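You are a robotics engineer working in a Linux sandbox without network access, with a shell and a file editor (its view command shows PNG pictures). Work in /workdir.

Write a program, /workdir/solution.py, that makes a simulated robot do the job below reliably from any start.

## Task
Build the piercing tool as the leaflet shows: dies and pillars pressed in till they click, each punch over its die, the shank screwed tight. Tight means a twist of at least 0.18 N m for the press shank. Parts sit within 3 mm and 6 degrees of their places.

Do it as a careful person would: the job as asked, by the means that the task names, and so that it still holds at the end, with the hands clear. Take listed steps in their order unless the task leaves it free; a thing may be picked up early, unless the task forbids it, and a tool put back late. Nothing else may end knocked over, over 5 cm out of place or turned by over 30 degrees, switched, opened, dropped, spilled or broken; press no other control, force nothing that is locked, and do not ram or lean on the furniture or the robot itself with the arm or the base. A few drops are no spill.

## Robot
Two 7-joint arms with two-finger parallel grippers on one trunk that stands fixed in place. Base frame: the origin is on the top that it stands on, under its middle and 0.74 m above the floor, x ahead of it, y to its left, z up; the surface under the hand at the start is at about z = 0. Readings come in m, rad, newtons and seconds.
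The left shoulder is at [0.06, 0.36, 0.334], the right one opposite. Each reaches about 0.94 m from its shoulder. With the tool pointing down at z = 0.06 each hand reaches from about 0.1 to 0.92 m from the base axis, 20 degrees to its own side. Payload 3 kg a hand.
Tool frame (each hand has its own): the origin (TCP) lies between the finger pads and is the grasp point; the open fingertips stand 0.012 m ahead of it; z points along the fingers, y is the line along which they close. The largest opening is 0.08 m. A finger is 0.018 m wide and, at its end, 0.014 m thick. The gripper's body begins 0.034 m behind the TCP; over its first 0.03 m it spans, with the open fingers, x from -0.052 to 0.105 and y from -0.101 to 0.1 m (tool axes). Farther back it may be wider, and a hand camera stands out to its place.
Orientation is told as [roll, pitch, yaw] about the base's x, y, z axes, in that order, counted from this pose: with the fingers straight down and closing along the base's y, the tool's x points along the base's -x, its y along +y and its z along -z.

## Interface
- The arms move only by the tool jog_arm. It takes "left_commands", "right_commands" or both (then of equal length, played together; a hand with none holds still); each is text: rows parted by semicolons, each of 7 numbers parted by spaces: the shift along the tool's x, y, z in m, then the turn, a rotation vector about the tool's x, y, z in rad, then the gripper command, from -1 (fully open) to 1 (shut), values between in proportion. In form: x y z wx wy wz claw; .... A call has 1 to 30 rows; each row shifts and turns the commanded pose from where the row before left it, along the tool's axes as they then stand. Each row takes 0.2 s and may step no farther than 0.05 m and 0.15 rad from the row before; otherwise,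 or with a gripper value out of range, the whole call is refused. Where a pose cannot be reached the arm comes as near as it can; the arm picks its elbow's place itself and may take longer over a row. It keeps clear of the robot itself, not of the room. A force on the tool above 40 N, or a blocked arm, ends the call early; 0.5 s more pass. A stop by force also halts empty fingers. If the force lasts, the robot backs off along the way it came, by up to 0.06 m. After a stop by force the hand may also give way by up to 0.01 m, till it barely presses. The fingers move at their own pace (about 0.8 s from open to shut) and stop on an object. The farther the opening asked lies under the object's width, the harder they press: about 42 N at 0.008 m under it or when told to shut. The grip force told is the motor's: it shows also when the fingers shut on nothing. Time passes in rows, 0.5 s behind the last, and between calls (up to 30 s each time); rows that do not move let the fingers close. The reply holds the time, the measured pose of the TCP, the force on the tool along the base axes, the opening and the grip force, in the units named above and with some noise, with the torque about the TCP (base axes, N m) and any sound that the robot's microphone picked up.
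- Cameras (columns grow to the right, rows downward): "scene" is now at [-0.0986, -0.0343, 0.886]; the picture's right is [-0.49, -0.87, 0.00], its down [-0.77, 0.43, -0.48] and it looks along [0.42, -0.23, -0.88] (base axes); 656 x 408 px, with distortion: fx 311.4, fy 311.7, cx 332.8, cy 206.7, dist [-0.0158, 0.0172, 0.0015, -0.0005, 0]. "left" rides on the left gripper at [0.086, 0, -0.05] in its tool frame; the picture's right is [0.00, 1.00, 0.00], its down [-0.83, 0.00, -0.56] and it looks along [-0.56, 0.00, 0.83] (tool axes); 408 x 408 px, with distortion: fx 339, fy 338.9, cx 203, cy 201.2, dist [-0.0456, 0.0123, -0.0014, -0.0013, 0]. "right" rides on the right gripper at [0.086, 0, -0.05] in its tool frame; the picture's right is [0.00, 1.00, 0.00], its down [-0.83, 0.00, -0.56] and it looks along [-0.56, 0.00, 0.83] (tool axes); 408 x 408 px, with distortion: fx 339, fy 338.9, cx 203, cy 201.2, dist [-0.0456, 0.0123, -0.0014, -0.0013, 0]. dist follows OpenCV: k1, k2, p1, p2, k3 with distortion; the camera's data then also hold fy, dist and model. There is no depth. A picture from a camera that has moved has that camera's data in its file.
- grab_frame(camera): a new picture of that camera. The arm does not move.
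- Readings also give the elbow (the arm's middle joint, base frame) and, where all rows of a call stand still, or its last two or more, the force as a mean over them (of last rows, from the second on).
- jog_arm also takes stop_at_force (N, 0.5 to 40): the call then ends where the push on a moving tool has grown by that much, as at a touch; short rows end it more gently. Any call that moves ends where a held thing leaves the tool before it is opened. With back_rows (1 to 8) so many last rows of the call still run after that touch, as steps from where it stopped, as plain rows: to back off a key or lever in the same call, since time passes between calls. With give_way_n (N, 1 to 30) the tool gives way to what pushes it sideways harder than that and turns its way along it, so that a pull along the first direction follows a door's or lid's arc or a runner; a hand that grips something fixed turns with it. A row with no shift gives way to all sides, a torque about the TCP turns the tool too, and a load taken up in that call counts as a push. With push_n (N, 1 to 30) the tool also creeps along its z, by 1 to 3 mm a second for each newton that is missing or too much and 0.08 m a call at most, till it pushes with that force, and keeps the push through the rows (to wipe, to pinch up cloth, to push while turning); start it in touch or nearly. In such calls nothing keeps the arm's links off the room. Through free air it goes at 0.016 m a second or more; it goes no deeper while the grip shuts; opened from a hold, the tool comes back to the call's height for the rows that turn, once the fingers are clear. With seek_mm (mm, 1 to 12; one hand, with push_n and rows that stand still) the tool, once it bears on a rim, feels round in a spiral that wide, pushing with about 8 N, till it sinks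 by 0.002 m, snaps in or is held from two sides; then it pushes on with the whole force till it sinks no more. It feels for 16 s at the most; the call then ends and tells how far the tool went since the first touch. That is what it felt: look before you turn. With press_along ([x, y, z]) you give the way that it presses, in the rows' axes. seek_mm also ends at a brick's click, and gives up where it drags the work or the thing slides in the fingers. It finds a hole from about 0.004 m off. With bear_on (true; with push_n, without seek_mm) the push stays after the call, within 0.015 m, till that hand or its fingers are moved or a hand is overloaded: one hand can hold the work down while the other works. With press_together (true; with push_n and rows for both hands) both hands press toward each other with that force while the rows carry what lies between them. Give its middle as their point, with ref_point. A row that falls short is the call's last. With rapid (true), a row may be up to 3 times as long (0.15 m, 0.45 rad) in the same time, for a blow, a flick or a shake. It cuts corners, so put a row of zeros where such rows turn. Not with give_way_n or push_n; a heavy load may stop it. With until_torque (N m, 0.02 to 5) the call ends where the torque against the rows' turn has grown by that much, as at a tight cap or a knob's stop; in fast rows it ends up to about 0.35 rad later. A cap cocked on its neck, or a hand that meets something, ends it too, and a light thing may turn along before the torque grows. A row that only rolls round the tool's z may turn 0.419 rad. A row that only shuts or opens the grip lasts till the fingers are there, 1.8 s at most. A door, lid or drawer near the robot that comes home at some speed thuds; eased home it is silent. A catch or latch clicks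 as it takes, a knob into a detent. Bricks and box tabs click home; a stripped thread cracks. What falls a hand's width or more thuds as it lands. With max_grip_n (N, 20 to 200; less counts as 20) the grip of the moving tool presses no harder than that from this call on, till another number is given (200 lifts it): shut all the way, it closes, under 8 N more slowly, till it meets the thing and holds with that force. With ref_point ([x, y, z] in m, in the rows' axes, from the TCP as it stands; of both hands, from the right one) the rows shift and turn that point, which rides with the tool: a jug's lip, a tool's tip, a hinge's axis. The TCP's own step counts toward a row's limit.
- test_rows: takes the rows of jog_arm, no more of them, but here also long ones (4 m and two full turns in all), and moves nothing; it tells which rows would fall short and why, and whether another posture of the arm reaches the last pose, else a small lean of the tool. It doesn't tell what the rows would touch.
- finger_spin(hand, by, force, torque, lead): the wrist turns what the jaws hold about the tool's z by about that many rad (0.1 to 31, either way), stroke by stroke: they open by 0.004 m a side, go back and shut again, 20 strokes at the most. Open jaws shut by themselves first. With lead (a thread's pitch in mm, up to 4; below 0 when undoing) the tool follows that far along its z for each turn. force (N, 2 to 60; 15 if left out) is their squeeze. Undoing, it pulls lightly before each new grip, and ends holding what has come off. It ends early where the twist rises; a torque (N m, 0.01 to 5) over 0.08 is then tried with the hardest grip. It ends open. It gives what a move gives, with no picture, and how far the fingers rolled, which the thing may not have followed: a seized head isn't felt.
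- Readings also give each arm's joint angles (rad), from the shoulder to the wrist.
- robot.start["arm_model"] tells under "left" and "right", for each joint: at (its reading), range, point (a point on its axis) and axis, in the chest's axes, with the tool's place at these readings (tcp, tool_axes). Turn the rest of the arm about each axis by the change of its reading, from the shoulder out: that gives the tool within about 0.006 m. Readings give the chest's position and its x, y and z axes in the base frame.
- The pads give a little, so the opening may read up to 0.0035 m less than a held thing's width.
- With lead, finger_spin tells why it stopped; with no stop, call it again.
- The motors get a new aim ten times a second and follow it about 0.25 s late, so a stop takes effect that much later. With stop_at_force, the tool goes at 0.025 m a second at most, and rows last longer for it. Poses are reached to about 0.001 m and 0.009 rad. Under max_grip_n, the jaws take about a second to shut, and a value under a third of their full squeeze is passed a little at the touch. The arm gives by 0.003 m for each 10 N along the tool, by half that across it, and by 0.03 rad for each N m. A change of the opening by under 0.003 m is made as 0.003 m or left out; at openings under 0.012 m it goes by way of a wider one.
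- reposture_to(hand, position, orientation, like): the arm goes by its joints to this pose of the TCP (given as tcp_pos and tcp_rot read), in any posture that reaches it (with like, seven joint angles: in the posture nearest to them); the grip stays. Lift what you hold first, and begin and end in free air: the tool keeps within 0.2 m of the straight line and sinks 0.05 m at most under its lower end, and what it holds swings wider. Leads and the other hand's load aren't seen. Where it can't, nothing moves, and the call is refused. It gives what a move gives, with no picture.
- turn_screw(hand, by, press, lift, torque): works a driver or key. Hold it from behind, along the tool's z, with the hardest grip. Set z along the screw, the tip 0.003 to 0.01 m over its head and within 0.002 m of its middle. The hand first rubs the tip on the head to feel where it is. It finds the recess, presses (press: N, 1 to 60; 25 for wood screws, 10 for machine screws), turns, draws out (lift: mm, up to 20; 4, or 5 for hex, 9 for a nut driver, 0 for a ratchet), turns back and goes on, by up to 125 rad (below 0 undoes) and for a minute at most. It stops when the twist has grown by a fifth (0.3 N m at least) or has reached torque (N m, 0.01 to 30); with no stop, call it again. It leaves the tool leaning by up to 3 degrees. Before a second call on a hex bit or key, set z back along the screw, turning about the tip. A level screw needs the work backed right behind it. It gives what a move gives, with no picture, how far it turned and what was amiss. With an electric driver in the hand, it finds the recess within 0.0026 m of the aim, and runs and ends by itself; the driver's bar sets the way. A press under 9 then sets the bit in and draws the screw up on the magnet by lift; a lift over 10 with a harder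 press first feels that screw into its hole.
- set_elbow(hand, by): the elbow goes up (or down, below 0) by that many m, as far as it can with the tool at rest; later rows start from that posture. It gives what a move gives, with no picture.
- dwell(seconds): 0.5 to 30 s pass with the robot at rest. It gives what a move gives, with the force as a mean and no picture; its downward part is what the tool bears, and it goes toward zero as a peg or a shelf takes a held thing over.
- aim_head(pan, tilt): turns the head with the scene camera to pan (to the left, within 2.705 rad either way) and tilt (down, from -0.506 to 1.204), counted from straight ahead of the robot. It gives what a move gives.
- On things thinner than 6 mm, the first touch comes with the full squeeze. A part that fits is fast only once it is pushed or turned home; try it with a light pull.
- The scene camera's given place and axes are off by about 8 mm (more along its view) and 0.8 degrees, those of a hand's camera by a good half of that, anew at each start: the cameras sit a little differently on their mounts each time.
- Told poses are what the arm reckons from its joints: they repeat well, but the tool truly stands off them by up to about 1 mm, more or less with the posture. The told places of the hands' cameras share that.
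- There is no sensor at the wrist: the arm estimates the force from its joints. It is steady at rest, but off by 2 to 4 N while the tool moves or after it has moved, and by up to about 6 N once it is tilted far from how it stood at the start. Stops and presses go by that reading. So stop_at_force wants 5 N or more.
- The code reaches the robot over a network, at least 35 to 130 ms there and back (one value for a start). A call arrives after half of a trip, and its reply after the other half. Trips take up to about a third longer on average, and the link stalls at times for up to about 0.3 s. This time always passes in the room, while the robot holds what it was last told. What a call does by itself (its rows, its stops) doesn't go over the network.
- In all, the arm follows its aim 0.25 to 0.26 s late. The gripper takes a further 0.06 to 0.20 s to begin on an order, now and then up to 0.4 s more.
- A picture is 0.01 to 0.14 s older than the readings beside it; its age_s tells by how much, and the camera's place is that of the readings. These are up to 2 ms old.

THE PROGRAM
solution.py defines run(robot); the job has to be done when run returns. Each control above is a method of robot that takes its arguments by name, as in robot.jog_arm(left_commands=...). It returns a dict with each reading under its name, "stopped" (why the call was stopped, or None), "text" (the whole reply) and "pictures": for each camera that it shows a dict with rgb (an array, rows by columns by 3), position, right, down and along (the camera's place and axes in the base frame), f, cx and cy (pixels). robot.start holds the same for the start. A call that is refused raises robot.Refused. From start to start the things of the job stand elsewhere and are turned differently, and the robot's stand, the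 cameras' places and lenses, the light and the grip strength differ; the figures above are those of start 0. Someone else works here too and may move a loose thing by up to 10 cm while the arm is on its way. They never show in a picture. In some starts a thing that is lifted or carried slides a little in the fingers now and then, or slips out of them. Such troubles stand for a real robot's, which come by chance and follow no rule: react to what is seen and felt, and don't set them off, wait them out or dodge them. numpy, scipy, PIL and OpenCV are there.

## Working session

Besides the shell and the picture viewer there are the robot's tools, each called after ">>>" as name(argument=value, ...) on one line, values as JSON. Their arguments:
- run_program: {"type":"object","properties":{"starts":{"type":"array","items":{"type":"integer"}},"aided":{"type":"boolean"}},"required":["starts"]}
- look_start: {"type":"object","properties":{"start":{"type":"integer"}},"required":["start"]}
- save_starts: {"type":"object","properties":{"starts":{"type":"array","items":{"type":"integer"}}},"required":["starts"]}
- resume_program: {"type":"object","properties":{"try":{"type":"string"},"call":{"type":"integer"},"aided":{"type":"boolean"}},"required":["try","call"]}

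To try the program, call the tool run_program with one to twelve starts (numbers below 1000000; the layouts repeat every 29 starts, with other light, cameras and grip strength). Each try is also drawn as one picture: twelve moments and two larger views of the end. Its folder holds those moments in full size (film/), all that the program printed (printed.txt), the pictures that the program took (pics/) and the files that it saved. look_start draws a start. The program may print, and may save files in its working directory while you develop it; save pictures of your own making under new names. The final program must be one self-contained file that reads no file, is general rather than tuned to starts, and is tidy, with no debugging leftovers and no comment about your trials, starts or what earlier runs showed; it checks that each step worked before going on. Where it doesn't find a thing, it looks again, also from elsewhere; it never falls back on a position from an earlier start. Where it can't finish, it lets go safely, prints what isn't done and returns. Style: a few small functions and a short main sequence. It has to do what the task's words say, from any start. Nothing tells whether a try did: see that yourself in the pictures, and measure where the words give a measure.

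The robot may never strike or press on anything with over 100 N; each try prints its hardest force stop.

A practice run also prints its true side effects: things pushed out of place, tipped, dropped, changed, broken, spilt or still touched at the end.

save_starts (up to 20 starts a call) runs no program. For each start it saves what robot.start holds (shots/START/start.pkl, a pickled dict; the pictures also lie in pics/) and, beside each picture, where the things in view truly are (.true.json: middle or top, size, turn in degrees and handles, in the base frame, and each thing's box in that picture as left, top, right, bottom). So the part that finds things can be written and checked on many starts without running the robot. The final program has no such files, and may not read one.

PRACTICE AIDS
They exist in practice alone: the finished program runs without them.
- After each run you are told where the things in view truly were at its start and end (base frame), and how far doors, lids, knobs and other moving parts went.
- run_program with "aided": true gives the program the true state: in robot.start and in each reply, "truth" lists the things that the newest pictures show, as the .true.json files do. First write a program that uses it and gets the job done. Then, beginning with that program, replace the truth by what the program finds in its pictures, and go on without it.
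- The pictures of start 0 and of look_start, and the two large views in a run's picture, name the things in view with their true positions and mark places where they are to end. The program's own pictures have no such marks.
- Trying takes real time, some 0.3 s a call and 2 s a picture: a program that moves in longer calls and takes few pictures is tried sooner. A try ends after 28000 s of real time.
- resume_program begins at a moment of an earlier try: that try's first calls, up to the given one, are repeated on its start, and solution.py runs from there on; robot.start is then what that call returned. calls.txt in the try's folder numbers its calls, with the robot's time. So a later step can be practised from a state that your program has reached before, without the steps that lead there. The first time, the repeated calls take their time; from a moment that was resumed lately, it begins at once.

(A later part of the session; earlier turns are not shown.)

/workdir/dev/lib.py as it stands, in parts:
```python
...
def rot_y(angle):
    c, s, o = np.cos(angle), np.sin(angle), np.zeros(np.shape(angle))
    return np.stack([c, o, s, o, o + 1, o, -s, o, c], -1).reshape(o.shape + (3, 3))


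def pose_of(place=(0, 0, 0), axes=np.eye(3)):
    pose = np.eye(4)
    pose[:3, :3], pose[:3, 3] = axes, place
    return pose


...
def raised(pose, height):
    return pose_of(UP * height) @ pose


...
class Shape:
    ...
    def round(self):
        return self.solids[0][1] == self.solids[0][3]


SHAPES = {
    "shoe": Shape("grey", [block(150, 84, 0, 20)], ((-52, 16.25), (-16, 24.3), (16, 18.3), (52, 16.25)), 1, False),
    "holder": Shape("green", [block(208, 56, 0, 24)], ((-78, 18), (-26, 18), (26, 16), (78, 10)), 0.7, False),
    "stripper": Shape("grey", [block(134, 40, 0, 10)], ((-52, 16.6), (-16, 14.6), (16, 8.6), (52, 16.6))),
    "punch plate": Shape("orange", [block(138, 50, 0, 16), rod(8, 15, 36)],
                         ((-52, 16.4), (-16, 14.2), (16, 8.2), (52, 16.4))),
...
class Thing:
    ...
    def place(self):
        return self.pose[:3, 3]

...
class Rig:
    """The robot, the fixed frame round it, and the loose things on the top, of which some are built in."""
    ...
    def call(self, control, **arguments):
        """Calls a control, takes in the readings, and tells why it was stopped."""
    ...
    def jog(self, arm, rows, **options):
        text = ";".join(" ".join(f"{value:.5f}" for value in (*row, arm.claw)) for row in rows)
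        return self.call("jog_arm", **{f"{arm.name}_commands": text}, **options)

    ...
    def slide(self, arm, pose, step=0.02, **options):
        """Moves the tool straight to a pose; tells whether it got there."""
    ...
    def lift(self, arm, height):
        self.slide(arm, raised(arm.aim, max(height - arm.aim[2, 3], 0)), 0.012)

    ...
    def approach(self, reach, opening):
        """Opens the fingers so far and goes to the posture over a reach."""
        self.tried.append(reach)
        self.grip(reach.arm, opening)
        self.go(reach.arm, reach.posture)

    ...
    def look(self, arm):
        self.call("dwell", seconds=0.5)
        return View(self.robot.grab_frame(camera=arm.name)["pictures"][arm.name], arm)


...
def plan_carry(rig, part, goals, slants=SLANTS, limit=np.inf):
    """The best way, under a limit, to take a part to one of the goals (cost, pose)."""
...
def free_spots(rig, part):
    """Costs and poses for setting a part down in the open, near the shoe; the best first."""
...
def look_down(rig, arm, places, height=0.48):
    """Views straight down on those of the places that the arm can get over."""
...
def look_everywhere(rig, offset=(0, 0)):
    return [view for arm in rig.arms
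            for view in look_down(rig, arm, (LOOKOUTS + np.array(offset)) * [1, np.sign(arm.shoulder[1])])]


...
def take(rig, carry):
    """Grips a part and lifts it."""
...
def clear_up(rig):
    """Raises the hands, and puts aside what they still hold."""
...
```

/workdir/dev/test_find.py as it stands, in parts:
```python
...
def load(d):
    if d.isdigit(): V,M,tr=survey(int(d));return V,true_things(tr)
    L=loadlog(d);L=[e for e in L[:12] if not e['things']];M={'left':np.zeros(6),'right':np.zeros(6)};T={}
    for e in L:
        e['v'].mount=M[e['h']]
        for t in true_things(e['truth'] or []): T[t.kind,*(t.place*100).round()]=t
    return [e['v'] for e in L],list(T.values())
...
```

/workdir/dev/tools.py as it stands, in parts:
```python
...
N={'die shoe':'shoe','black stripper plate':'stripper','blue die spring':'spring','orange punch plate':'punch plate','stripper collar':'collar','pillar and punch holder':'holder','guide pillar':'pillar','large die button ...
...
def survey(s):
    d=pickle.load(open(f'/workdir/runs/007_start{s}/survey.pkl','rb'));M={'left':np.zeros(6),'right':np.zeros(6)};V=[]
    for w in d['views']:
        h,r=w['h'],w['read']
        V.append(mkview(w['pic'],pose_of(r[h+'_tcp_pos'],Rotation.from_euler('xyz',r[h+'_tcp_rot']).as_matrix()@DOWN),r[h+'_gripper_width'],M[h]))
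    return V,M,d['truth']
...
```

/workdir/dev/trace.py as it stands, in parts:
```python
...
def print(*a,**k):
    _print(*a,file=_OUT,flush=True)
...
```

```bash
cd /workdir && cat src/60_looking.py src/70_handling.py src/80_job.py
```

```text
# ---------------------------------------------------------------- looking about

KIT = {"shoe": 1, "holder": 1, "large die": 1, "small die": 1, "pillar": 2, "collar": 2, "stripper": 1, "spring": 2,
       "punch plate": 1, "large punch": 1, "small punch": 1, "shank": 1}
LOOKOUTS = [(0.33, 0.5), (0.62, 0.45), (0.55, 0.15), (0.33, 0.22), (0.12, 0.14), (0.3, -0.05)]  # the left arm's


def look_down(rig, arm, places, height=0.48):
    """Views straight down on those of the places that the arm can get over."""
    views = []
    for x, y in places:
        poses = [pose_of((x, y, height), rot_z(turn) @ DOWN) @ inv(arm.camera) for turn in TURNS[::2]]
        cost, posture = min((rig.stance(arm, [pose]) for pose in poses), key=lambda stance: stance[0])
        if cost < np.inf:
            with suppress(Trouble):
                rig.go(arm, posture)
                views.append(rig.look(arm))
    return views


def look_everywhere(rig, offset=(0, 0)):
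    return [view for arm in rig.arms
            for view in look_down(rig, arm, (LOOKOUTS + np.array(offset)) * [1, np.sign(arm.shoulder[1])])]


def missing(rig):
    known = [thing.kind for thing in rig.things] + [arm.load.kind for arm in rig.arms if arm.load]
    return [kind for kind, count in KIT.items() if known.count(kind) < count]


def take_stock(rig, views):
    """Adds those of the missing things that the views show, but for what has twice proved wrong."""
    def add(thing):
        if thing.kind in missing(rig) and sum(alike(thing, each) for each in rig.doubted) < 2:
            rig.things.append(thing)

    for thing in find(views, [kind for kind in missing(rig) if kind != "pillar"], rig.around()):
        add(thing)
    for holder, (x, _) in product([thing for thing in rig.things if thing.kind == "holder"], SHAPES["holder"].holes):
        pillar = Thing("pillar", holder.pose @ pose_of((x * MM, 0, 0.005)))
        if not any(alike(pillar, thing) for thing in rig.things) and support(views, [pillar], rig.around()) > 0.3:
            add(pillar)


def doubt(rig, thing):
    """Forgets a thing that is not as thought; with a pillar, the holder and the other one too."""
    kinds = ("pillar", "holder") if thing.kind == "pillar" else ()
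    rig.things = [each for each in rig.things if each in rig.built or (each is not thing and each.kind not in kinds)]
    rig.doubted.append(thing)


def survey(rig):
    """Raises both hands, then finds the leaflet, the cameras' errors and the kit."""
    for arm in rig.arms:
        rig.lift(arm, 0.4)
    for arm in sorted(rig.arms, key=lambda arm: -abs(arm.pose[1, 3])):
        rig.park(arm, np.array([0.4, 0, 0]))
    views = look_everywhere(rig)
    rig.frame += find_leaflet(views)
    calibrate(views, find(views, ["shoe", "punch plate", "holder"], rig.frame), rig.frame)
    take_stock(rig, views)
    if missing(rig):
        take_stock(rig, views + look_everywhere(rig, (0.06, 0.07)))
    rig.floor, rig.built = TRAVEL_FLOOR, [thing for thing in rig.things if thing.kind == "shoe"]


def look_round(rig, arm, near):
    """Ever more views: first over a place, then round it, then everywhere."""
    for offsets in ([(0, 0)], [(0.1, 0), (-0.05, 0.1), (-0.05, -0.1)]):
        for each in (arm, rig.other(arm)):
            yield look_down(rig, each, near[:2] + np.array(offsets), 0.4)
    yield look_everywhere(rig)


def search(rig, arm, kind, near):
    """Looks for a lost part till it is found. In the end all is told anew, in case it was taken for another."""
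    views = []
    for more in look_round(rig, arm, near):
        views += more
        take_stock(rig, views)
        if kind not in missing(rig):
            return
    rig.things, rig.doubted = list(rig.built), []
    take_stock(rig, views)
    if kind in missing(rig):
        raise Trouble(f"the {kind} is nowhere to be seen")


def follow_tool(rig, arm, hiding):
    """Finds the growing tool again after it has been moved."""
    host, others = rig.host, rig.around(*rig.built) + hiding
    for view in (view for views in look_round(rig, arm, host.place) for view in views):
        fits = []
        for guess in [host, *guesses(view, host.kind, host.place[2])]:
            if norm(guess.place - host.place) < 0.15 and guess.pose[:3, 0] @ host.pose[:3, 0] > 0:
                twins = [Thing(each.kind, guess.pose @ inv(host.pose) @ each.pose) for each in rig.built]
                fits.append((spot(view, Body(twins), others + twins), twins))
        seen, twins = max(fits, key=lambda fit: fit[0])
        if seen > 0.4:
            for each, twin in zip(rig.built, twins):
                each.pose = twin.pose
            return


def tune_camera(rig, arm):
    """Finds a camera's place on its hand closely, by turning the hand over a plate."""
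    def spin(plate):
        cost, postures, other = -0.3 * (plate.kind == "shoe"), [], rig.other(arm)
        for height, rolls in ((0.24, (1.3, -0.8, -2.9)), (0.15, (-2.9, -0.8, 1.3))):
            stances = [rig.stance(arm, [pose_of(plate.place * [1, 1, 0] + UP * height, rot_z(turn) @ DOWN)])
                       for turn in TURNS[::6]]
            extra, posture = min(stances, key=lambda stance: stance[0])
            if extra == np.inf:
                return np.inf, plate, []
            cost, postures = cost + extra, postures + [np.r_[posture[:6], roll] for roll in rolls]
        room = arm.room(np.array(postures), rig.frame, np.vstack(other.balls(other.parked(plate.place))))
        return cost + lack(room.min(), 0.02, 0.06), plate, postures

    cost, plate, postures = min((spin(thing) for thing in rig.things if thing not in rig.built[1:]
                                 and not thing.shape.round), key=lambda choice: choice[0])
    views = []
    for posture in postures if cost < np.inf else []:
        with suppress(Trouble):
            rig.go(arm, posture)
            views.append(rig.look(arm))
    if len(views) > 2:
        calibrate(views, [plate], rig.around())
        arm.tuned = True


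# ---------------------------------------------------------------- handling parts

STIFFNESS = 3300  # the arm's, in N/m along the tool; twice that across it
TIGHT = 0.26  # N m, safely over the 0.18 asked for
SEEN = 0.25  # the support at which a thing counts as being there


def recheck(rig, arm, thing, play=0.005):
    """Brings a loose thing's place up to date; if it has gone, it is searched for."""
    body = Body([thing], [play, play, 0, 0, 0, 0 if thing.shape.round else 8 * play])
    if spot(rig.look(arm), body, rig.around()) < SEEN:
        doubt(rig, thing)
        rig.lift(arm, 0.16)
        search(rig, arm, thing.kind, thing.place)
        raise Trouble(f"the {thing.kind} is not where it was")


def take(rig, carry):
    """Grips a part and lifts it."""
    arm, part, (width, hang) = carry.take.arm, carry.part, np.array(GRIPS[carry.part.kind]) * MM
    grip, part.pose = carry.grip, carry.take.tool @ inv(carry.grip)
    rig.approach(carry.take, width + 0.014)
    hover = arm.aim[2, 3]
    recheck(rig, arm, part)
    rig.slide(arm, raised(part.pose @ grip, part.shape.height - hang + 0.024), 0.012)
    recheck(rig, arm, part, 0.002)
    if rig.slide(arm, part.pose @ grip, 0.005, stop_at_force=10):
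        rig.grip(arm, 0)
    if abs(arm.opening - width) > 0.004:
        rig.grip(arm, width + 0.014)
        rig.lift(arm, hover)
        raise Trouble(f"the fingers missed the {part.kind}")
    rig.things.remove(part)
    arm.load = Thing(part.kind, inv(arm.pose) @ part.pose)
    arm.load.pose[1, 3] = 0
    rig.slide(arm, raised(arm.aim, 0.024), 0.005)
    rig.lift(arm, hover)
    check_hold(arm)


def check_hold(arm):
    if arm.load and arm.opening < 0.004:
        kind, arm.load = arm.load.kind, None
        raise Trouble(f"the {kind} slipped out")


def see_load(arm, view):
    """The held part as the view shows it: as it was gripped, unless it has plainly slid, or turned about the pads."""
    def fitted(slide, turn):
        part = Thing(arm.load.kind, view.tool @ arm.load.pose)
        play = [slide, 0.0003, slide, 0.004, turn, 0.02 * (not part.shape.round)]
        return spot(view, Body([part], play, view.tool)), part

    (seen, part), slid = fitted(0.0004, 0.006), max(fitted(0.003, 0.08), fitted(0.008, 0.4), key=lambda fit: fit[0])
    if slid[0] > seen + 0.1:
        seen, part = slid
        arm.load.pose = inv(view.tool) @ part.pose
    if seen < SEEN:
        raise Trouble(f"the {part.kind} can't be made out in the fingers")
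    return part


def see_host(rig, arm, view, hiding):
    """The pose of the shoe or the plate that takes a part, as this view tells it."""
    body = Body(rig.built if rig.host.kind == "shoe" else [rig.host], [0.004, 0.004, 0.0005, 0, 0, 0.024])
    if spot(view, body, rig.around() + hiding) < SEEN:
        body.move(np.zeros(6))
        follow_tool(rig, arm, [])
        raise Trouble(f"the {rig.host.kind} is not where it was")
    pose = rig.host.pose
    body.move(body.shift * [1, 1, 0, 0, 0, 1])
    return pose


def height_off(rig, arm, part):
    """How far over its pose in the tool a part shows; endless if it does not show there."""
    view, twin = rig.look(arm), Thing(part.kind, part.pose)
    body, others = Body([twin], [0.0007, 0.0007, 0.008, 0, 0, 0]), rig.around(part)
    return body.shift[2] if spot(view, body, others) > SEEN and body.shift[2] > -0.003 else np.inf


def line_up(rig, arm, goal, height):
    """Brings the held part by eye to a height over a goal (in the host's frame); returns the tool's pose for the goal."""
    for _ in range(4):
        view = rig.look(arm)
        check_hold(arm)
        part = see_load(arm, view)
        tool = see_host(rig, arm, view, [part]) @ goal @ inv(part.pose) @ view.tool
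        if abs(raised(tool, height) - view.tool).max() < 0.01 and norm((tool - view.tool)[:2, 3]) < 0.002:
            break
        rig.slide(arm, raised(tool, height), 0.005, stop_at_force=10)
    return tool


def lower(rig, arm, tool):
    """Lowers the tool to a pose; tells how far over it the tool stays.

    A part that catches is twisted to and fro under a light push, which lets it slip down a chamfer.
    """
    last, tare = np.inf, arm.force
    while (left := arm.pose[2, 3] - tool[2, 3]) < last - 0.0003 and left > 0.0015:
        last = left
        if norm((arm.pose - tool)[:2, 3]) > 0.005:
            raise Trouble(f"the {arm.name} arm can't keep the {arm.load.kind} in line")
        if not rig.slide(arm, tool, 0.001, stop_at_force=8):
            place, axes = arm.aim[:3, 3] - UP * 0.002, arm.aim[:3, :3]
            for twist in np.array([1, -1, 0]) * (0.1 if arm.load.shape.round else 0.01):
                rig.slide(arm, pose_of(place, rot_z(twist) @ axes), stop_at_force=20)
            led = pose_of((arm.force - tare) * [1, 1, 0] / STIFFNESS / 2)
            rig.slide(arm, led @ arm.aim, stop_at_force=20)
            tool = led @ tool
    return left


def insert(rig, arm, goal, depth):
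    """Lowers the held part to a goal (in the host's frame), the last depth of the way in its guide."""
    for aside in np.array([(0, 0), (0, 0), (1, 0), (-1, 0), (2, 0), (-2, 0), (0, 1.2), (0, -1.2)]) * MM:
        tool = line_up(rig, arm, goal, depth + 0.018)
        tool = pose_of(tool[:3, :2] @ aside) @ tool
        rig.slide(arm, raised(tool, depth + 0.003), 0.004, stop_at_force=10)
        if lower(rig, arm, tool) < max(depth - 0.006, 0.002):
            return
        rig.slide(arm, raised(arm.aim, tool[2, 3] + depth + 0.018 - arm.aim[2, 3]), 0.003)
    raise Trouble(f"the {arm.load.kind} won't go in")


def let_go(rig, arm):
    """Opens the fingers a little and raises the hand; returns the part."""
    part = Thing(arm.load.kind, arm.pose @ arm.load.pose)
    rig.grip(arm, GRIPS[part.kind][0] * MM + 0.008)
    arm.load = None
    rig.things.append(part)
    rig.slide(arm, raised(arm.aim, 0.02), 0.005)
    rig.lift(arm, max(0.145, arm.aim[2, 3] + 0.02))
    return part


def set_down(rig, reach, goal):
    """Stands the held part on the top."""
    arm = reach.arm
    rig.approach(reach, 0)
    view = rig.look(arm)
    check_hold(arm)
    with suppress(Trouble):
        see_load(arm, view)
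    tool = goal @ inv(arm.load.pose)
    if rig.slide(arm, raised(tool, 0.006), 0.005, stop_at_force=8):
        rig.slide(arm, raised(tool, -0.0005), 0.001, stop_at_force=6)
    let_go(rig, arm).pose = goal


def clear_up(rig):
    """Raises the hands, and puts aside what they still hold."""
    for arm in rig.arms:
        rig.lift(arm, TRAVEL_FLOOR + 0.025 + (GRIPS[arm.load.kind][1] * MM if arm.load else 0.01))
        with suppress(Trouble):
            check_hold(arm)
        if part := arm.load:
            width, hang = np.array(GRIPS[part.kind]) * MM
            options = [(cost, pose @ inv(part.pose)) for cost, spot in free_spots(rig, part)[:30]
                       for pose in turned(spot, part.kind)]
            reach = best_reach(rig, arm, options, rig.things, width + 0.008, hang)
            if reach.arm is None:
                raise Trouble(f"there is nowhere to put the {part.kind}")
            set_down(rig, reach, reach.tool @ part.pose)


def touch(rig, arm, tool):
    """Sets the fingertips on what lies at a tool pose; tells whether something does."""
    return not rig.slide(arm, raised(tool, -0.004), 0.001, stop_at_force=6) and arm.pose[2, 3] < tool[2, 3] + 0.008


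def drag(rig, part):
    """Draws a plate that no hand can grip into the open, under the fingertips."""
    reach = plan_touch(rig, part)
    arm, shift, tip = reach.arm, pose_of(plan_drag(rig, part, reach)), inv(part.pose) @ reach.tool
    rig.approach(reach, 0)
    recheck(rig, arm, part)
    rig.slide(arm, raised(part.pose @ tip, 0.01), 0.012)
    if touch(rig, arm, part.pose @ tip):
        start = raised(arm.aim, -0.002)
        rig.slide(arm, start, stop_at_force=20)
        rig.slide(arm, shift @ start, 0.004, stop_at_force=20)
        part.pose = pose_of((arm.aim - start)[:3, 3] * [1, 1, 0]) @ part.pose
    rig.lift(arm, 0.14)


def press(rig, part, most):
    """Presses straight down on a part with the fingertips, step by step harder; tells whether it clicked."""
    opening = 0.019 if part.kind in ("collar", "spring") else 0
    reach = plan_touch(rig, part, opening)
    rig.approach(reach, opening)
    arm, hover, clicks = reach.arm, reach.arm.aim[2, 3], rig.clicks
    rig.slide(arm, raised(reach.tool, 0.014), 0.012)
    tare = arm.force
    for force in np.unique(np.minimum([10, 18, 26, 33, 36, np.inf], most)) if touch(rig, arm, reach.tool) else []:
        shift = (arm.force - tare - UP * force) / STIFFNESS * [0.8, 0.8, 1]
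        if rig.jog(arm, [np.r_[shift @ arm.aim[:3, :3], 0, 0, 0]]) or rig.clicks > clicks:
            break
    arm.aim = arm.pose
    rig.lift(arm, hover)
    return rig.clicks > clicks


def screw_tight(rig, arm):
    """Spins the shank down, and on till the twist has twice risen to the torque that makes it tight."""
    risen = 0
    for _ in range(12):
        why = rig.call("finger_spin", hand=arm.name, by=31, force=30, torque=TIGHT, lead=1.25)
        arm.aim, arm.claw = arm.pose, 0
        risen = risen + 1 if "rose to the torque" in str(why) else 0
        if risen == 2:
            return
    raise Trouble("the shank did not get tight")


def withdraw(rig):
    """Puts down what is still held and raises both hands."""
    with suppress(Trouble):
        clear_up(rig)
    for arm in rig.arms:
        with suppress(Trouble):
            rig.park(arm, np.array([0.4, 0, 0]))


# ---------------------------------------------------------------- the job

@dataclass
class Step:
    """A part, its place along the shoe, and its foot's height as it meets its guide, is let go, and is home (mm)."""
    kind: str
    x: float
    mouth: float
    release: float
    seat: float
    fixing: str = ""


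STEPS = [Step("large die", -16, 20, 14, 9, "press"), Step("small die", 16, 20, 14, 9, "press"),
         Step("pillar", -52, 20, 7, 4, "press"), Step("pillar", 52, 20, 7, 4, "press"),
         Step("collar", -52, 98, 53, 20), Step("collar", 52, 98, 53, 20),
         Step("stripper", 0, 98, 40, 32),
         Step("spring", -52, 98, 44, 42), Step("spring", 52, 98, 44, 42),
         Step("punch plate", 0, 98, 71, 70),
         Step("large punch", -16, 86, 37, 34), Step("small punch", 16, 86, 37, 34),
         Step("shank", 0, 106, 100.5, 96, "screw")]


def place_for(rig, step, height):
    """The pose of the step's part with its foot at a height (mm)."""
    host = rig.host.pose
    return host @ pose_of((step.x * MM, 0, height * MM - host[2, 3]))


def plan_step(rig, step):
    """The next carry for a step, and whether it ends in the part's place or only at a better spot."""
    parts = [thing for thing in rig.things if thing.kind == step.kind and thing not in rig.built]
    goals = [(0.04 * extra, place_for(rig, step, step.release + extra)) for extra in range(0, 1 if step.fixing else 21, 5)]
    slants = [0] if step.fixing == "screw" else SLANTS
    best = direct = min(plan_carry(rig, part, goals, slants) for part in parts)
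    for part in parts if direct.cost > 8 else []:
        best = min(best, plan_relay(rig, part, goals, slants, best.cost - 1))
    return best, best is direct


def bring(rig, step):
    """Lowers the step's part into its place or, if no hand can do that, moves it to where one can."""
    carry, final = plan_step(rig, step)
    if carry.part is None:
        if step.kind != "stripper":
            raise Trouble(f"no hand can bring the {step.kind} to its place")
        return drag(rig, next(thing for thing in rig.things if thing.kind == step.kind))
    arm, within = carry.take.arm, inv(rig.host.pose) @ carry.goal
    if final and not arm.tuned:
        tune_camera(rig, arm)
    take(rig, carry)
    if not final:
        return set_down(rig, carry.put, carry.goal)
    rig.approach(carry.put, 0)
    insert(rig, arm, within, step.mouth * MM - carry.goal[2, 3])
    if step.fixing == "screw":
        screw_tight(rig, arm)
    part = let_go(rig, arm)
    part.pose = place_for(rig, step, step.seat)
    rig.built.append(part)


def recover(rig, step):
    """Looks for the step's missing part: in its place, where it may have slid by itself, then all round."""
    part = Thing(step.kind, place_for(rig, step, step.seat))
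    arm = rig.nearest(part.place)
    if norm((arm.pose[:3, 3] - part.place)[:2]) < 0.02 and height_off(rig, arm, part) < np.inf:
        rig.things.append(part)
        rig.built.append(part)
    else:
        search(rig, arm, step.kind, arm.pose[:3, 3])


def secure(rig, step, part, attempt):
    """Sees to it that a part that was put in is home."""
    if step.fixing == "press" and press(rig, part, min(55 + 10 * attempt, 85)):
        return
    arm = rig.nearest(part.place)
    off = height_off(rig, arm, part)
    if off == np.inf:
        rig.built.remove(part)
        rig.things.remove(part)
    elif off > 0.0025 and not step.fixing:
        press(rig, Thing(part.kind, raised(part.pose, off)), 15)
    if off > 0.0025 or step.fixing == "press":
        raise Trouble(f"the {part.kind} is not home")


def fit(rig, step):
    """Builds in the step's part, taking up the work wherever a mishap has left it."""
    count, rig.tried = len(rig.built), []
    for attempt in range(10):
        try:
            clear_up(rig)
            if step.kind in missing(rig):
                recover(rig, step)
            if len(rig.built) == count:
                bring(rig, step)
            if len(rig.built) > count:
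                return secure(rig, step, rig.built[-1], attempt)
        except Trouble as trouble:
            print(f"{step.kind}: {trouble}")
    raise Trouble(f"the {step.kind} could not be built in")


def run(robot):
    rig, left = Rig(robot), list(STEPS)
    try:
        survey(rig)
        while left:
            fit(rig, left[0])
            left.pop(0)
    except Trouble as trouble:
        print(f"Stopped, since {trouble}. Not done: {', '.join(step.kind for step in left)}")
    withdraw(rig)
```

```bash
cd /workdir && cat dev/trace.py dev/tools.py dev/plan_all.py dev/ed.py dev/tr.sh dev/res.sh dev/build.sh; cat tmp/slips.py tmp/v1.py
```

```text
# ---- development trace (not part of the final program)
import pickle as _pickle, time as _time, re as _re, traceback as _tb
np.set_printoptions(suppress=True,linewidth=200)
_LOG=[];_RIG=[]
_OUT=open('trace.txt','w');_print=print
def print(*a,**k):
    _print(*a,file=_OUT,flush=True)
def _wrap(owner,name,after=None,before=None):
    f=owner[name] if isinstance(owner,dict) else getattr(owner,name)
    def g(*a,**k):
        if before: before(*a,**k)
        r=f(*a,**k)
        if after: after(r,*a,**k)
        return r
    if isinstance(owner,dict): owner[name]=g
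    else: setattr(owner,name,g)
_N=[0]
def _call(r,rig,control,**k):
    _N[0]+=1;rep=rig.reply
    if control=='dwell' and not rep.get('heard'): return
    arm=rig.arms[k.get('hand','left' if 'left_commands' in k else 'right')=='right']
    extra={q:v for q,v in rep.items() if not any(q.startswith(p) for p in('left','right','chest','head','text','time','truth','pictures','stops so','stopped in')) and v is not None}
    if 'stopped' in extra: extra['stopped']=_re.sub(r'; the commanded pose.*','',extra['stopped']).replace('the force on the tool changed by as much as was asked','force')
    if control=='reposture_to' and abs(arm.joints-k['like']).max()>.15: extra['OFF']=(arm.joints.round(2).tolist(),np.round(k['like'],2).tolist())
    foot=' foot %s'%((arm.pose@arm.load.pose)[:3,3]*1e3).round(1) if arm.load else ''
    print('    #%d %s %s t%.0f'%(_N[0],control[:3],arm.name[0],rep['time']),(arm.pose[:3,3]*1e3).round(1),'F',arm.force,'w%.1f'%(arm.opening*1e3)+foot,'sl%.2f'%arm.slack(arm.joints),extra or '')
_wrap(Rig,'call',_call)
def _look(rig,arm):
    rig.call('dwell',seconds=.5);r=rig.robot.grab_frame(camera=arm.name);_N[0]+=1;v=View(r['pictures'][arm.name],arm);v.n=len(_LOG);p=dict(r['pictures'][arm.name])
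    p['rgb']=cv2.imencode('.png',np.asarray(p['rgb'],np.uint8))[1]
    _LOG.append(dict(call=_N[0],h=arm.name,pic=p,tool=arm.pose.copy(),camera=arm.camera,opening=arm.opening,mount=arm.mount.copy(),truth=r.get('truth'),things=[(t.kind,t.pose.copy()) for t in rig.things],frame=[(t.kind,t.pose.copy()) for t in rig.frame],built=[rig.things.index(t) for t in rig.built if t in rig.things],load=arm.load and (arm.load.kind,arm.load.pose.copy()),spots=[]))
    return v
Rig.look=_look
def _spot(r,view,body,others=()):
    if _Q[0]: return
    print('   spot v%d'%view.n,body.things[0].kind,'%.2f'%r,(body.shift*1e3).round(1));_LOG[view.n]['spots']+=[(t.kind,t.pose.copy()) for t in body.things]
_Q=[0];_G=globals()
_wrap(_G,'spot',_spot)
def _cal(r,views,things,others):
    _Q[0]=0;print('  cal',[t.kind for t in things],{id(v.mount):(v.mount*1e3).round(1) for v in views}.values(),np.round([support([v],things[:1]) for v in views],2))
_wrap(_G,'calibrate',_cal,lambda *a:_Q.__setitem__(0,1))
_wrap(_G,'find',lambda r,*a:print('  find',[(t.kind,round(float(getattr(t,'score',0)),2),(t.place*1e3).round().tolist(),round(float(np.degrees(np.arccos(np.clip(t.pose[2,2],-1,1)))))) for t in r]))
_wrap(_G,'take_stock',lambda r,rig,v:print('  missing',missing(rig)))
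_wrap(_G,'fit',None,lambda rig,step,*a:print('==',step.kind,step.x,'call',_N[0],'cpu%.0f'%_time.process_time()))
_wrap(_G,'take',None,lambda rig,c:print('  take',c.take.arm.name,c.part.kind,(c.part.place*1e3).round(1),'slant %.2f'%np.arcsin(c.take.tool[2,0]),'cost %.1f+%.1f'%(c.take.cost,c.put.cost)))
for _n in('set_down','drag','press','recover','search','follow_tool','withdraw'): _wrap(_G,_n,None,lambda *a,n=_n:print('  >>',n,'#%d'%_N[0]))
_wrap(_G,'height_off',lambda r,*a:print('  seated %.1f'%(r*1e3)))
def _state(rig):
    return dict(arms=[{**vars(a),'load':a.load and (a.load.kind,a.load.pose)} for a in rig.arms],things=[(t.kind,t.pose) for t in rig.things],frame=[(t.kind,t.pose) for t in rig.frame],built=[rig.things.index(t) for t in rig.built if t in rig.things],rest={k:v for k,v in vars(rig).items() if k not in('arms','things','frame','built','robot','reply','tried','doubted')},last=_LAST[:])
_STATES={};_LAST=[]
def _keep(key): _STATES[key]=_pickle.dumps(_state(_RIG[0]))
_wrap(Rig,'call',None,lambda rig,control,**k:_LAST.__setitem__(slice(None),[control,k]))
_wrap(Rig,'travel',None,lambda rig,arm,goal:setattr(rig,'dbg_goal',(arm.name,goal)))
_wrap(_G,'fit',None,lambda rig,*a:_N[0] in _STATES or _keep(_N[0]))
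_wrap(Rig,'__init__',lambda r,rig,robot:_RIG.append(rig))
_init=Trouble.__init__
Trouble.__init__=lambda s,*a:(print('!! #%d'%_N[0],*a),_keep('T%d'%_N[0]),_init(s,*a))[2]
def _restore(rig,st):
    rig.things=[Thing(*t) for t in st['things']];rig.frame=[Thing(*t) for t in st['frame']];rig.built=[rig.things[i] for i in st['built']];vars(rig).update(st['rest']);rig.arms=[];rig.tried=[];rig.doubted=[]
    for d in st['arms']:
        a=Arm.__new__(Arm);vars(a).update(d);a.load=a.load and Thing(*a.load);rig.arms.append(a)
def _resume(folder,call):
    st=_pickle.loads(_pickle.load(open(f'/workdir/runs/{folder}/states.pkl','rb'))[call]);_N[0]=int(str(call).strip('T'))
    def init(rig,robot):
        rig.robot,rig.reply=robot,robot.start;_restore(rig,st);_RIG.append(rig)
    Rig.__init__=init;_G['survey']=lambda rig:None;del STEPS[:len(st['built'])-1]
_run=run
def run(robot):
    try: _run(robot)
    except Exception: print(_tb.format_exc());raise
    finally: _pickle.dump(_LOG,open('log.pkl','wb'));_pickle.dump(_STATES,open('states.pkl','wb'));print('end cpu%.0f'%_time.process_time());_OUT.close()
import sys,pickle,json,glob,time; sys.path[:0]=['/workdir/dev','/workdir/tmp']
from lib import *
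import lib
N={'die shoe':'shoe','black stripper plate':'stripper','blue die spring':'spring','orange punch plate':'punch plate','stripper collar':'collar','pillar and punch holder':'holder','guide pillar':'pillar','large die button':'large die','small die button':'small die','large piercing punch':'large punch','small piercing punch':'small punch','press shank':'shank'}
def overlay(v,things,scale=3,others=None):
    im=cv2.resize(v.rgb if hasattr(v,'rgb') else v.image.astype(np.uint8),None,fx=scale,fy=scale,interpolation=cv2.INTER_CUBIC)
    for t in things:
        p,_=edges(t,v.eye,things if others is None else others)
        if len(p):
            for u in v.project(apply(t.pose,p)):
                if np.abs(u).max()<2000: cv2.circle(im,tuple(np.round(((u+.5)*scale-.5)*4).astype(int)),4,(255,0,255),-1,cv2.LINE_AA,2)
    return im
def crop(v,im,c,w,scale=3):
    u=((v.project(np.array(c))+.5)*scale).astype(int);im=cv2.copyMakeBorder(im,w,w,w,w,0);u=np.clip(u,0,int(408*scale))
    return im[u[1]:u[1]+2*w,u[0]:u[0]+2*w]
def save(name,ims,cols):
    ims=list(ims)
    while len(ims)%cols: ims.append(ims[0]*0)
    cv2.imwrite(name,np.vstack([np.hstack(ims[i:i+cols]) for i in range(0,len(ims),cols)])[...,::-1])
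def true_things(truth):
    out=[]
    for t in truth:
        P=pose_of(t['centre'][:2]+[t['foot_top_z'][0]],rot_z(np.radians(t['yaw'])))
        if t['name'] in N and t['tilt']<5: out.append(Thing(N[t['name']],P))
    return out

class Stub:
    def __init__(s,**k): s.__dict__.update(k)
OFFSET=np.array([0,-.0423,-.0908])
def mkview(pic,tool,opening,mount):
    v=View(pic,Stub(mount=mount,pose=tool,opening=opening,camera=inv(pose_of(-OFFSET))));v.rgb=pic['rgb'];return v
def survey(s):
    d=pickle.load(open(f'/workdir/runs/007_start{s}/survey.pkl','rb'));M={'left':np.zeros(6),'right':np.zeros(6)};V=[]
    for w in d['views']:
        h,r=w['h'],w['read']
        V.append(mkview(w['pic'],pose_of(r[h+'_tcp_pos'],Rotation.from_euler('xyz',r[h+'_tcp_rot']).as_matrix()@DOWN),r[h+'_gripper_width'],M[h]))
    return V,M,d['truth']
FRAME=[Thing("mast foot", np.eye(4)), Thing("mast", pose_of((-0.007, 0, 0.11), rot_y(-0.2)))]+[Thing('arm base',pose_of((.06,y,0))) for y in(.36,-.36)]
KINDS=[k for k in list(SHAPES)[:12] if k!='pillar']
def loadlog(d):
    L=pickle.load(open(f'/workdir/runs/{d}/log.pkl','rb'))
    for e in L:
        p=dict(e['pic']);p['rgb']=cv2.imdecode(p['rgb'],1)
        v=View(p,Stub(mount=e['mount'].copy(),pose=e['tool'],opening=e['opening'],camera=e['camera']));v.rgb=p['rgb'];e['v']=v
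        e['T']=[Thing(*t) for t in e['things']];e['S']=[Thing(*t) for t in e['spots']];e['F']=[Thing(*t) for t in e['frame']]
    return L
def show(d,ids,out,cols=3,w=200,scale=3,centre=None):
    L=loadlog(d);ims=[]
    for i in ids:
        e=L[i];v=e['v'];im=overlay(v,e['S'] or e['T'],scale)
        im=crop(v,im,apply(e['tool'],[0,0,.015]) if centre is None else centre,w,scale) if w else im
        ims.append(cv2.putText(np.ascontiguousarray(im),str(i),(3,16),0,.6,(255,255,0),2))
    save(out,ims,cols)
np.set_printoptions(suppress=True,linewidth=200,precision=4)
def loadstate(folder,key):
    st=pickle.loads(pickle.load(open(f'/workdir/runs/{folder}/states.pkl','rb'))[key]);rig=Rig.__new__(Rig)
    rig.things=[Thing(*t) for t in st['things']];rig.frame=[Thing(*t) for t in st['frame']];rig.built=[rig.things[i] for i in st['built']];vars(rig).update(st['rest']);rig.arms=[];rig.tried=[];rig.doubted=[];rig.last=st['last']
    for d in st['arms']:
        a=Arm.__new__(Arm);vars(a).update(d);a.load=a.load and Thing(*a.load);rig.arms.append(a)
    return rig
from fake import *
from plot import truth
import os
os.chdir('/workdir')
def world(s):
    rig=Rig(Fake(s));tr=truth(s);rig.things=true_things(tr);rig.floor=TRAVEL_FLOOR
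    t=[t for t in tr if 'piercing tool' in t['name']][0];P=pose_of(t['centre'][:2]+[0],rot_z(np.radians(t['yaw'])))@pose_of((0,-.022,0))
    rig.frame+=[Thing('leaflet',P@nudge([0,0,.133,1.06,0,0])),Thing('far side',P@pose_of((0,.69,0)))]
    rig.built=[t for t in rig.things if t.kind=='shoe']
    for a in rig.arms: a.joints=a.parked(np.array([.4,0,0]));a.pose=pose_of(*a.links(a.joints)[-1])
    return rig
def tag(r,c): return '%s%.0f%s'%(r.arm.name[0],c,'/'*round(np.arccos(min(1,-r.tool[2,2]))/.25))
if __name__=='__main__':
  for s in map(int,sys.argv[1:]):
    rig=world(s);t0=time.time();out=[]
    for step in STEPS:
        parts=[t for t in rig.things if t.kind==step.kind and t not in rig.built];o=''
        seat=place_for(rig,step,step.seat)
        if not parts: o='-';part=Thing(step.kind,seat);rig.things.append(part)
        else:
          part=parts[0]
          for _ in range(4):
            c,final=plan_step(rig,step)
            if c.part is None:
                if step.kind!='stripper': o+='XXX';break
                try: r=plan_touch(rig,part);sh=plan_drag(rig,part,r)
                except Trouble as t: o+=str(t);break
                part.pose=pose_of(sh)@part.pose;o+='drag:'+tag(r,r.cost)+'>'
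            else:
                part=c.part;o+=tag(c.take,c.cost);part.pose=c.goal
                if final: break
                o+='>'
        part.pose=seat;rig.built.append(part)
        if step.fixing=='press':
            try: r=plan_touch(rig,part);o+='p'+tag(r,r.cost)
            except Trouble: o+='pXXX'
        out.append(o)
    print('%2d'%s,*out,'%.0fs'%(time.time()-t0),flush=True)
def sub(f,*pairs):
    f='/workdir/src/'+f if '/' not in f else f;s=open(f).read()
    for a,b in zip(pairs[::2],pairs[1::2]):
        assert s.count(a)==1,(f,s.count(a),a)
        s=s.replace(a,b)
    open(f,'w').write(s)
def put(f,name,text):
    "replace a top-level function/class or a method (name with 4 leading spaces)"
    import re
    f='/workdir/src/'+f;s=open(f).read();ind=name[:len(name)-len(name.lstrip())]
    m=re.search(r'^%s(def|class) %s\b.*?(?=^%s[^\s]|^[^\s]|\Z)'%(ind,name.strip(),ind),s,re.S|re.M);assert m,name
    body=m.group(0);tail=body[len(body.rstrip('\n')):]
    s=s[:m.start()]+(text.strip('\n')+tail if text.strip() else '')+s[m.end():];open(f,'w').write(s)
#!/bin/sh
# brief trace: tr.sh run [from-pattern]
grep -E "^==|^!!|take|stopped|heard|OFF|seated|Error|missing \[.+\]|spot" /workdir/runs/$1/trace.txt | awk -v p="${2:-.}" '$0~p{f=1} f' | sed -e 's/  */ /g' -e "s/stopped in row [0-9]* ([a-z]* hand): //" -e 's/ -\?0\. / 0 /g' -e 's/ -\?0\. / 0 /g' | cut -c1-150
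#!/bin/sh
# res.sh FOLDER CALL [extra.py]: build a solution that resumes from a saved state
cd /workdir; echo "_resume('$1',$2)" > tmp/_res.py; sh dev/build.sh dev/trace.py tmp/_res.py $3
#!/bin/sh
cd /workdir; cat src/*.py > dev/lib.py; cat dev/lib.py "$@" > solution.py; python3 -c "import ast;ast.parse(open('solution.py').read())"
import sys;sys.path[:0]=['dev']
from tools import *
import os
for d in sys.argv[1:]:
    if not os.path.exists(f'runs/{d}/log.pkl'): continue
    L=pickle.load(open(f'runs/{d}/log.pkl','rb'));last=None;out=[]
    for i,e in enumerate(L):
        if e['load'] and e['truth']:
            k,P=e['load'];W=e['tool']@P;mid=apply(W,UP*SHAPES[k].height/2)
            c=[t for t in e['truth'] if N.get(t['name'])==k]
            if not c: continue
            t=min(c,key=lambda t:norm(np.array(t['centre'])-mid));d_=(np.array(t['centre'])-mid)*1e3
            if last!=k or norm(d_)>2 or t['tilt']>2: out.append(f"{i}:{k} {d_.round(1)} t{t['tilt']}" if norm(d_)>1.5 or t['tilt']>1.5 else '.')
            last=k
        else: last=None
    print(d,' '.join(out))
import sys;sys.path[:0]=['dev']
from tools import *
ims=[]
def add(d,ids,c=None,plain=False,scale=4,w=160):
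    L=loadlog(d)
    for i in ids:
        e=L[i];v=e['v'];im=overlay(v,[] if plain else e['S'][-1:],scale)
        im=crop(v,im,e['S'][-1].middle if c is None else c,w,scale)
        ims.append(cv2.putText(np.ascontiguousarray(im),d[4:]+' '+str(i),(3,16),0,.6,(255,255,0),2))
if __name__=='__main__':
  add('020_start47',[18]);add('020_start47',[18],plain=True)
  add('020_start11',[21,22],plain=True)
  add('020_start25',[22,23],plain=True);add('020_start25',[25,26],plain=True)
  save('tmp/o.png',ims,4)
```

```bash
cd /workdir && python3 tmp/slips.py 013_start1 013_start8 013_start17 018_start37 018_start52 018_start30 018_start56 019_start6 019_start25 019_start27 020_start6 020_start11 020_start28 020_start47 020_start25 020_start13; grep -l -E "left the tool|slipped" runs/*/trace.txt; for r in $(grep -l -E "left the tool|slipped" runs/*/trace.txt); do echo $r; grep -B3 -A2 -E "left the tool|slipped out" $r | cut -c1-220 | head -40; done
```

```text
013_start1 . . . . . . . . .
013_start8 . . . . . . . . . .
013_start17 . . . . . .
018_start37 . . . . . . . . . . . . .
018_start52 . . . . . . . . . . . . .
018_start30 . . . . . . . . 60:spring [1.3 0.7 0.9] t0 . . . . 82:shank [2.  0.6 0.4] t0 83:shank [2.3 0.5 1.3] t0 86:shank [1.4 0.1 2.7] t0
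018_start56 . . .
019_start6 . . . 32:pillar [1.3 1.9 0.1] t6 33:pillar [-1.4 -0.9  0.4] t5 34:pillar [-1.4 -0.9  0.4] t5 35:pillar [-1.4 -0.9  0.4] t5
019_start25 . . 51:small die [ 0.4 -1.   1.4] t3
019_start27 . . . . . . . . . . . . .
020_start6 . . . . . .
020_start11 
020_start28 . . . . . . . 58:spring [-0.1 -0.4 -2.3] t1 . . . . .
020_start47 
020_start25 20:large die [-1.9 -0.7 -3.2] t1 27:small die [-1.3 -0.2 -0.8] t179 28:small die [-1.9 -0.  -1.1] t179 29:small die [-2.2 -0.7 -0.2] t176 . 36:pillar [-7.1 -1.7 -1.2] t9 .
020_start13 . . 34:pillar [  0.    1.3 -14. ] t1 35:pillar [  0.3   1.2 -14.3] t1 36:pillar [ -0.9   0.7 -14.5] t1 37:pillar [ -0.7   0.5 -14.2] t1 38:pillar [ -1.3   0.2 -14.1] t2 39:pillar [  0.1   0.2 -13.7] t0 40:pillar [ -1.5   0.4 -14.5] t1 41:pillar [ -1.7   1.1 -13.9] t1 42:pillar [ -0.4   0.7 -14.3] t0 43:pillar [ -0.6   0.8 -13.1] t1 44:pillar [ -0.6   1.  -13.9] t1 45:pillar [ -1.    0.6 -13.1] t1 . . 53:pillar [-0.5 -0.4 -0.9] t63 57:pillar [-1.3  1.1 -0. ] t0 . . . . . . . . . .
runs/020_start11/trace.txt
runs/020_start25/trace.txt
runs/020_start28/trace.txt
runs/020_start11/trace.txt
   spot v19 large die 0.63 [-0.8  0.   0.   0.   0.   0. ]
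    #81 jog r t149 [ 508.1 -320.1   21.7] F [-1.2 -0.7  1.9] w38.1 sl0.68 
    #82 jog r t150 [ 508.1 -319.9   21.5] F [-1.2 -0.7  2. ] w22.4 sl0.68 
    #83 jog r t152 [ 507.3 -319.6   45.7] F [-1.  -0.7  0.3] w0.0 foot [ 507.2 -319.6   24.2] sl0.66 {'stopped': 'stopped in row 5 (right hand): the held thing left the tool'}
    #84 jog r t155 [ 507.1 -319.9  145.3] F [-1.9 -1.7 -0.7] w0.0 foot [ 507.  -319.9  123.8] sl0.65 
!! #84 the large die slipped out
large die: the large die slipped out
    #85 jog l t156 [-237.5  792.2  521. ] F [ 0.  -0.8 -0.6] w79.9 sl0.82 
    #86 jog r t156 [ 507.3 -320.   145.1] F [-2.  -1.5 -0.5] w0.0 sl0.65 
runs/020_start25/trace.txt
    #134 jog l t264 [185.8 111.2  23.5] F [0.1 0.3 1.7] w32.1 sl0.23 
    #135 jog l t265 [185.6 111.2  23.2] F [0.  0.2 1.7] w16.8 sl0.23 
    #136 jog l t267 [185.7 111.2  46.9] F [0.8 0.4 0.5] w16.8 foot [186.  111.   23.7] sl0.31 
    #137 jog l t268 [185.8 110.5  97.5] F [0.  0.  0.2] w0.0 foot [186.1 110.3  74.3] sl0.26 {'stopped': 'stopped in row 5 (left hand): the held thing left the tool'}
!! #137 the small die slipped out
small die: the small die slipped out
    #138 jog l t270 [185.9 110.6 134.4] F [ 0.4 -1.   0.4] w0.0 sl0.27 
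    #139 jog r t271 [ -72.9 -867.4  520.8] F [-1.1  0.8 -0.7] w80.1 sl1.03 
runs/020_start28/trace.txt
    #256 jog r t481 [384.8 180.4  15.7] F [0.8 0.1 0.2] w24.8 sl0.79 
    #257 jog r t483 [385.  180.1  39. ] F [-0.3  0.9 -0.9] w24.8 foot [385.  180.1  23.3] sl0.83 
    #258 jog r t486 [384.5 179.8 139.1] F [ 0.7 -0.7 -2. ] w24.8 foot [384.5 179.8 123.4] sl0.96 
    #259 rep r t487 [407.5 222.  169.5] F [ 0.2  0.9 -1. ] w0.0 foot [407.8 221.9 153.8] sl1.14 {'stopped': 'stopped (right hand): the held thing left the tool', 'heard': 'thud', 'stopped (right hand)': 'the held thing l
!! #259 the right arm did not get through
collar: the right arm did not get through
    #260 jog l t488 [-400.   613.2  520.9] F [ 1.2  0.2 -1.2] w0.0 sl0.31 
    #261 jog r t489 [407.1 221.5 169. ] F [ 0.1  0.  -1.1] w0.0 foot [407.4 221.3 153.3] sl1.14 
!! #261 the collar slipped out
  >> recover #261
  >> search #261
--
    #538 jog l t1045 [394.1 529.3  20.3] F [ 0.4  0.9 -1.3] w38.7 sl0.43 
    #539 jog l t1046 [394.1 529.3  20.4] F [ 0.2  0.8 -1.3] w24.5 sl0.43 
    #540 jog l t1048 [394.  529.   44.8] F [-0.3  1.  -2.5] w24.2 foot [394.4 529.3  24.4] sl0.40 
    #541 jog l t1049 [393.9 529.2  90.3] F [-0.9 -0.2 -3.1] w0.0 foot [394.3 529.5  69.9] sl0.36 {'stopped': 'stopped in row 5 (left hand): the held thing left the tool'}
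!! #541 the shank slipped out
shank: the shank slipped out
    #542 jog l t1051 [394.5 529.5 135. ] F [-0.5 -1.2 -2.2] w0.0 sl0.35 
    #543 jog r t1052 [-248.4 -785.1  521. ] F [ 0.2 -1.4 -0.2] w28.2 sl0.84 
```

```bash
cd /workdir && cat > tmp/a1.py <<'EOF'
import sys;sys.path[:0]=['dev']
from tools import *
def tr(d,name,ids):
    L=pickle.load(open(f'runs/{d}/log.pkl','rb'));last=None
    for i,e in enumerate(L):
        if ids[0]<=e['call']<=ids[1]:
            c=[{k:t[k] for k in t if k in('centre','tilt','yaw','size','foot_top_z')} for t in e['truth'] if N.get(t['name'])==name]
            if c!=last: print(d,i,e['call'],c)
            last=c
tr('020_start11','large die',(70,140))
tr('020_start25','small die',(125,160))
tr('020_start28','collar',(250,285))
tr('020_start28','shank',(530,560))
L=pickle.load(open(f'runs/020_start11/log.pkl','rb'));print([t for t in L[21]['truth'] if 'large die' in t['name']])
EOF
python3 tmp/a1.py; sh dev/tr.sh 020_start25 "== small die" | grep -v -E "spot|OFF|refused" | head -24; ls runs/020_start25; cat runs/020_start25/printed.txt | tail -30 | cut -c1-600
```

```text
020_start11 17 72 [{'centre': [0.509, -0.319, 0.01], 'size': [0.024, 0.024, 0.019], 'yaw': 94.0, 'tilt': 0, 'foot_top_z': [0.0, 0.019]}]
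020_start11 20 89 [{'centre': [0.5, -0.3, 0.012], 'size': [0.024, 0.024, 0.019], 'yaw': 25.0, 'tilt': 90, 'foot_top_z': [-0.002, 0.026]}]
020_start25 22 130 [{'centre': [0.184, 0.111, 0.01], 'size': [0.018, 0.018, 0.019], 'yaw': -93.0, 'tilt': 0, 'foot_top_z': [0.0, 0.019]}]
020_start25 24 143 []
020_start25 27 159 [{'centre': [0.228, -0.398, 0.131], 'size': [0.018, 0.018, 0.019], 'yaw': 94.0, 'tilt': 179, 'foot_top_z': [0.121, 0.14]}]
020_start28 40 251 [{'centre': [0.385, 0.181, 0.006], 'size': [0.026, 0.026, 0.012], 'yaw': -13.0, 'tilt': 0, 'foot_top_z': [0.0, 0.012]}, {'centre': [0.431, 0.124, 0.006], 'size': [0.026, 0.026, 0.012], 'yaw': 16.0, 'tilt': 0, 'foot_top_z': [0.0, 0.012]}]
020_start28 42 264 [{'centre': [0.406, 0.203, 0.006], 'size': [0.026, 0.026, 0.012], 'yaw': -11.0, 'tilt': 0, 'foot_top_z': [0.0, 0.012]}, {'centre': [0.431, 0.124, 0.006], 'size': [0.026, 0.026, 0.012], 'yaw': 16.0, 'tilt': 0, 'foot_top_z': [0.0, 0.012]}]
020_start28 45 279 [{'centre': [0.31, 0.43, 0.13], 'size': [0.026, 0.026, 0.012], 'yaw': 152.0, 'tilt': 0, 'foot_top_z': [0.124, 0.136]}, {'centre': [0.431, 0.124, 0.006], 'size': [0.026, 0.026, 0.012], 'yaw': 16.0, 'tilt': 0, 'foot_top_z': [0.0, 0.012]}]
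020_start28 79 534 [{'centre': [0.395, 0.528, 0.018], 'size': [0.05, 0.05, 0.036], 'yaw': 24.0, 'tilt': 0, 'foot_top_z': [0.0, 0.036]}]
020_start28 81 547 [{'centre': [0.394, 0.528, 0.018], 'size': [0.05, 0.05, 0.036], 'yaw': 18.0, 'tilt': 0, 'foot_top_z': [0.0, 0.036]}]
[{'name': 'large die button', 'centre': [0.5, -0.3, 0.012], 'size': [0.024, 0.024, 0.019], 'yaw': 25.0, 'tilt': 90, 'foot_top_z': [-0.002, 0.026]}]
== small die 16 call 119 cpu33
 take left small die [184.3 112.2 0 ] slant -0.50 cost 3.2+0.5
 #137 jog l t268 [185.8 110.5 97.5] F [0. 0 0.2] w0.0 foot [186.1 110.3 74.3] sl0.26 {'stopped': 'the held thing left the tool'}
!! #137 the small die slipped out
 take left small die [154. 6.3 0 ] slant -0.50 cost 3.1+0.6
 #167 jog l t319 [ 229.6 -396. 43.5] F [-0.9 0.8 2.2] w16.8 foot [ 229.1 -396.3 19.4] sl0.39 {'stopped': 'force'}
!! #183 the left arm did not get through
!! #189 the left arm did not get through
 #198 jog l t375 [ 227.2 -398.5 43.2] F [ 0.1 -0.8 1.9] w0.0 sl0.22 {'stopped': 'force'}
 #203 jog l t380 [ 226.9 -397.9 42.3] F [-1.5 3.5 29.1] w0.0 sl0.22 {'heard': 'snap'}
== pillar -52 call 204 cpu43
 take left pillar [ 88.2 -110. 5. ] slant 0.00 cost 1.4+0.3
 #243 jog l t458 [ 288.6 -363.8 111.7] F [0.8 0.9 0.7] w0.0 sl0.65 {'stopped': 'force'}
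 #248 jog l t463 [ 289.3 -365.9 110.4] F [-1.6 4.2 29.9] w0.0 sl0.65 {'heard': 'snap'}
== pillar 52 call 249 cpu48
 take left pillar [ 36.7 -102.7 5. ] slant -0.50 cost 4.7+5.2
 #304 jog l t592 [ 198.2 -413.5 114.5] F [-1.3 1.3 2.2] w0.0 sl0.42 {'stopped': 'force'}
 #307 jog l t595 [ 198.7 -414.5 113.3] F [-1.9 6.5 17.8] w0.0 sl0.42 {'heard': 'snap'}
== collar -52 call 308 cpu66
 take left collar [ 400.9 -427.4 0 ] slant 0.50 cost 2.9+0.3
 seated 0.8
== collar 52 call 336 cpu76
 take right collar [ 300.4 -542.8 0 ] slant 0.75 cost 3.9+4.1
 seated 2.6
calls.txt
film
film.png
log.pkl
pics
printed.txt
solution.py
states.pkl
trace.txt
```

```bash
cd /workdir
cat > dev/exp_drop.py <<'EOF'
def _run(robot):
    rig=Rig(robot);survey(rig);dice=np.random.default_rng(int(abs(rig.built[0].place[0])*1e4))
    for n,kind in enumerate(['large die','small die','pillar','pillar','collar','spring','spring','large punch','small punch','shank','stripper','punch plate']):
        print('==',kind)
        try:
            part=next(t for t in rig.things if t.kind==kind and not hasattr(t,'dummy'))
            carry=plan_carry(rig,part,free_spots(rig,part)[:10],(0,.25,-.25,.5))
            if carry.part is None: continue
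            take(rig,carry);arm=carry.take.arm;rig.approach(carry.put,0)
            if SHAPES[kind].round: rig.slide(arm,raised(arm.aim,-.04)@pose_of(axes=rot_y(-.7)))
            arm.claw=-1;rig.jog(arm,[np.r_[dice.normal(0,.012,2),0,0,0,0]]*3);arm.aim=arm.pose;arm.load=None
            d=Thing(kind,carry.goal);d.dummy=1;rig.things.append(d)
            rig.lift(arm,.16);rig.call('dwell',seconds=2);print('DROP',kind,(d.place*1e3).round(),'view',len(_LOG));rig.look(arm)
            look_down(rig,arm,[d.place[:2]],.4)
        except (Trouble,StopIteration) as t: print('skip',t);clear_up(rig)
    print('ALL view',len(_LOG));look_everywhere(rig)
EOF
sh dev/build.sh dev/trace.py dev/exp_drop.py
```

```text
(no output)
```

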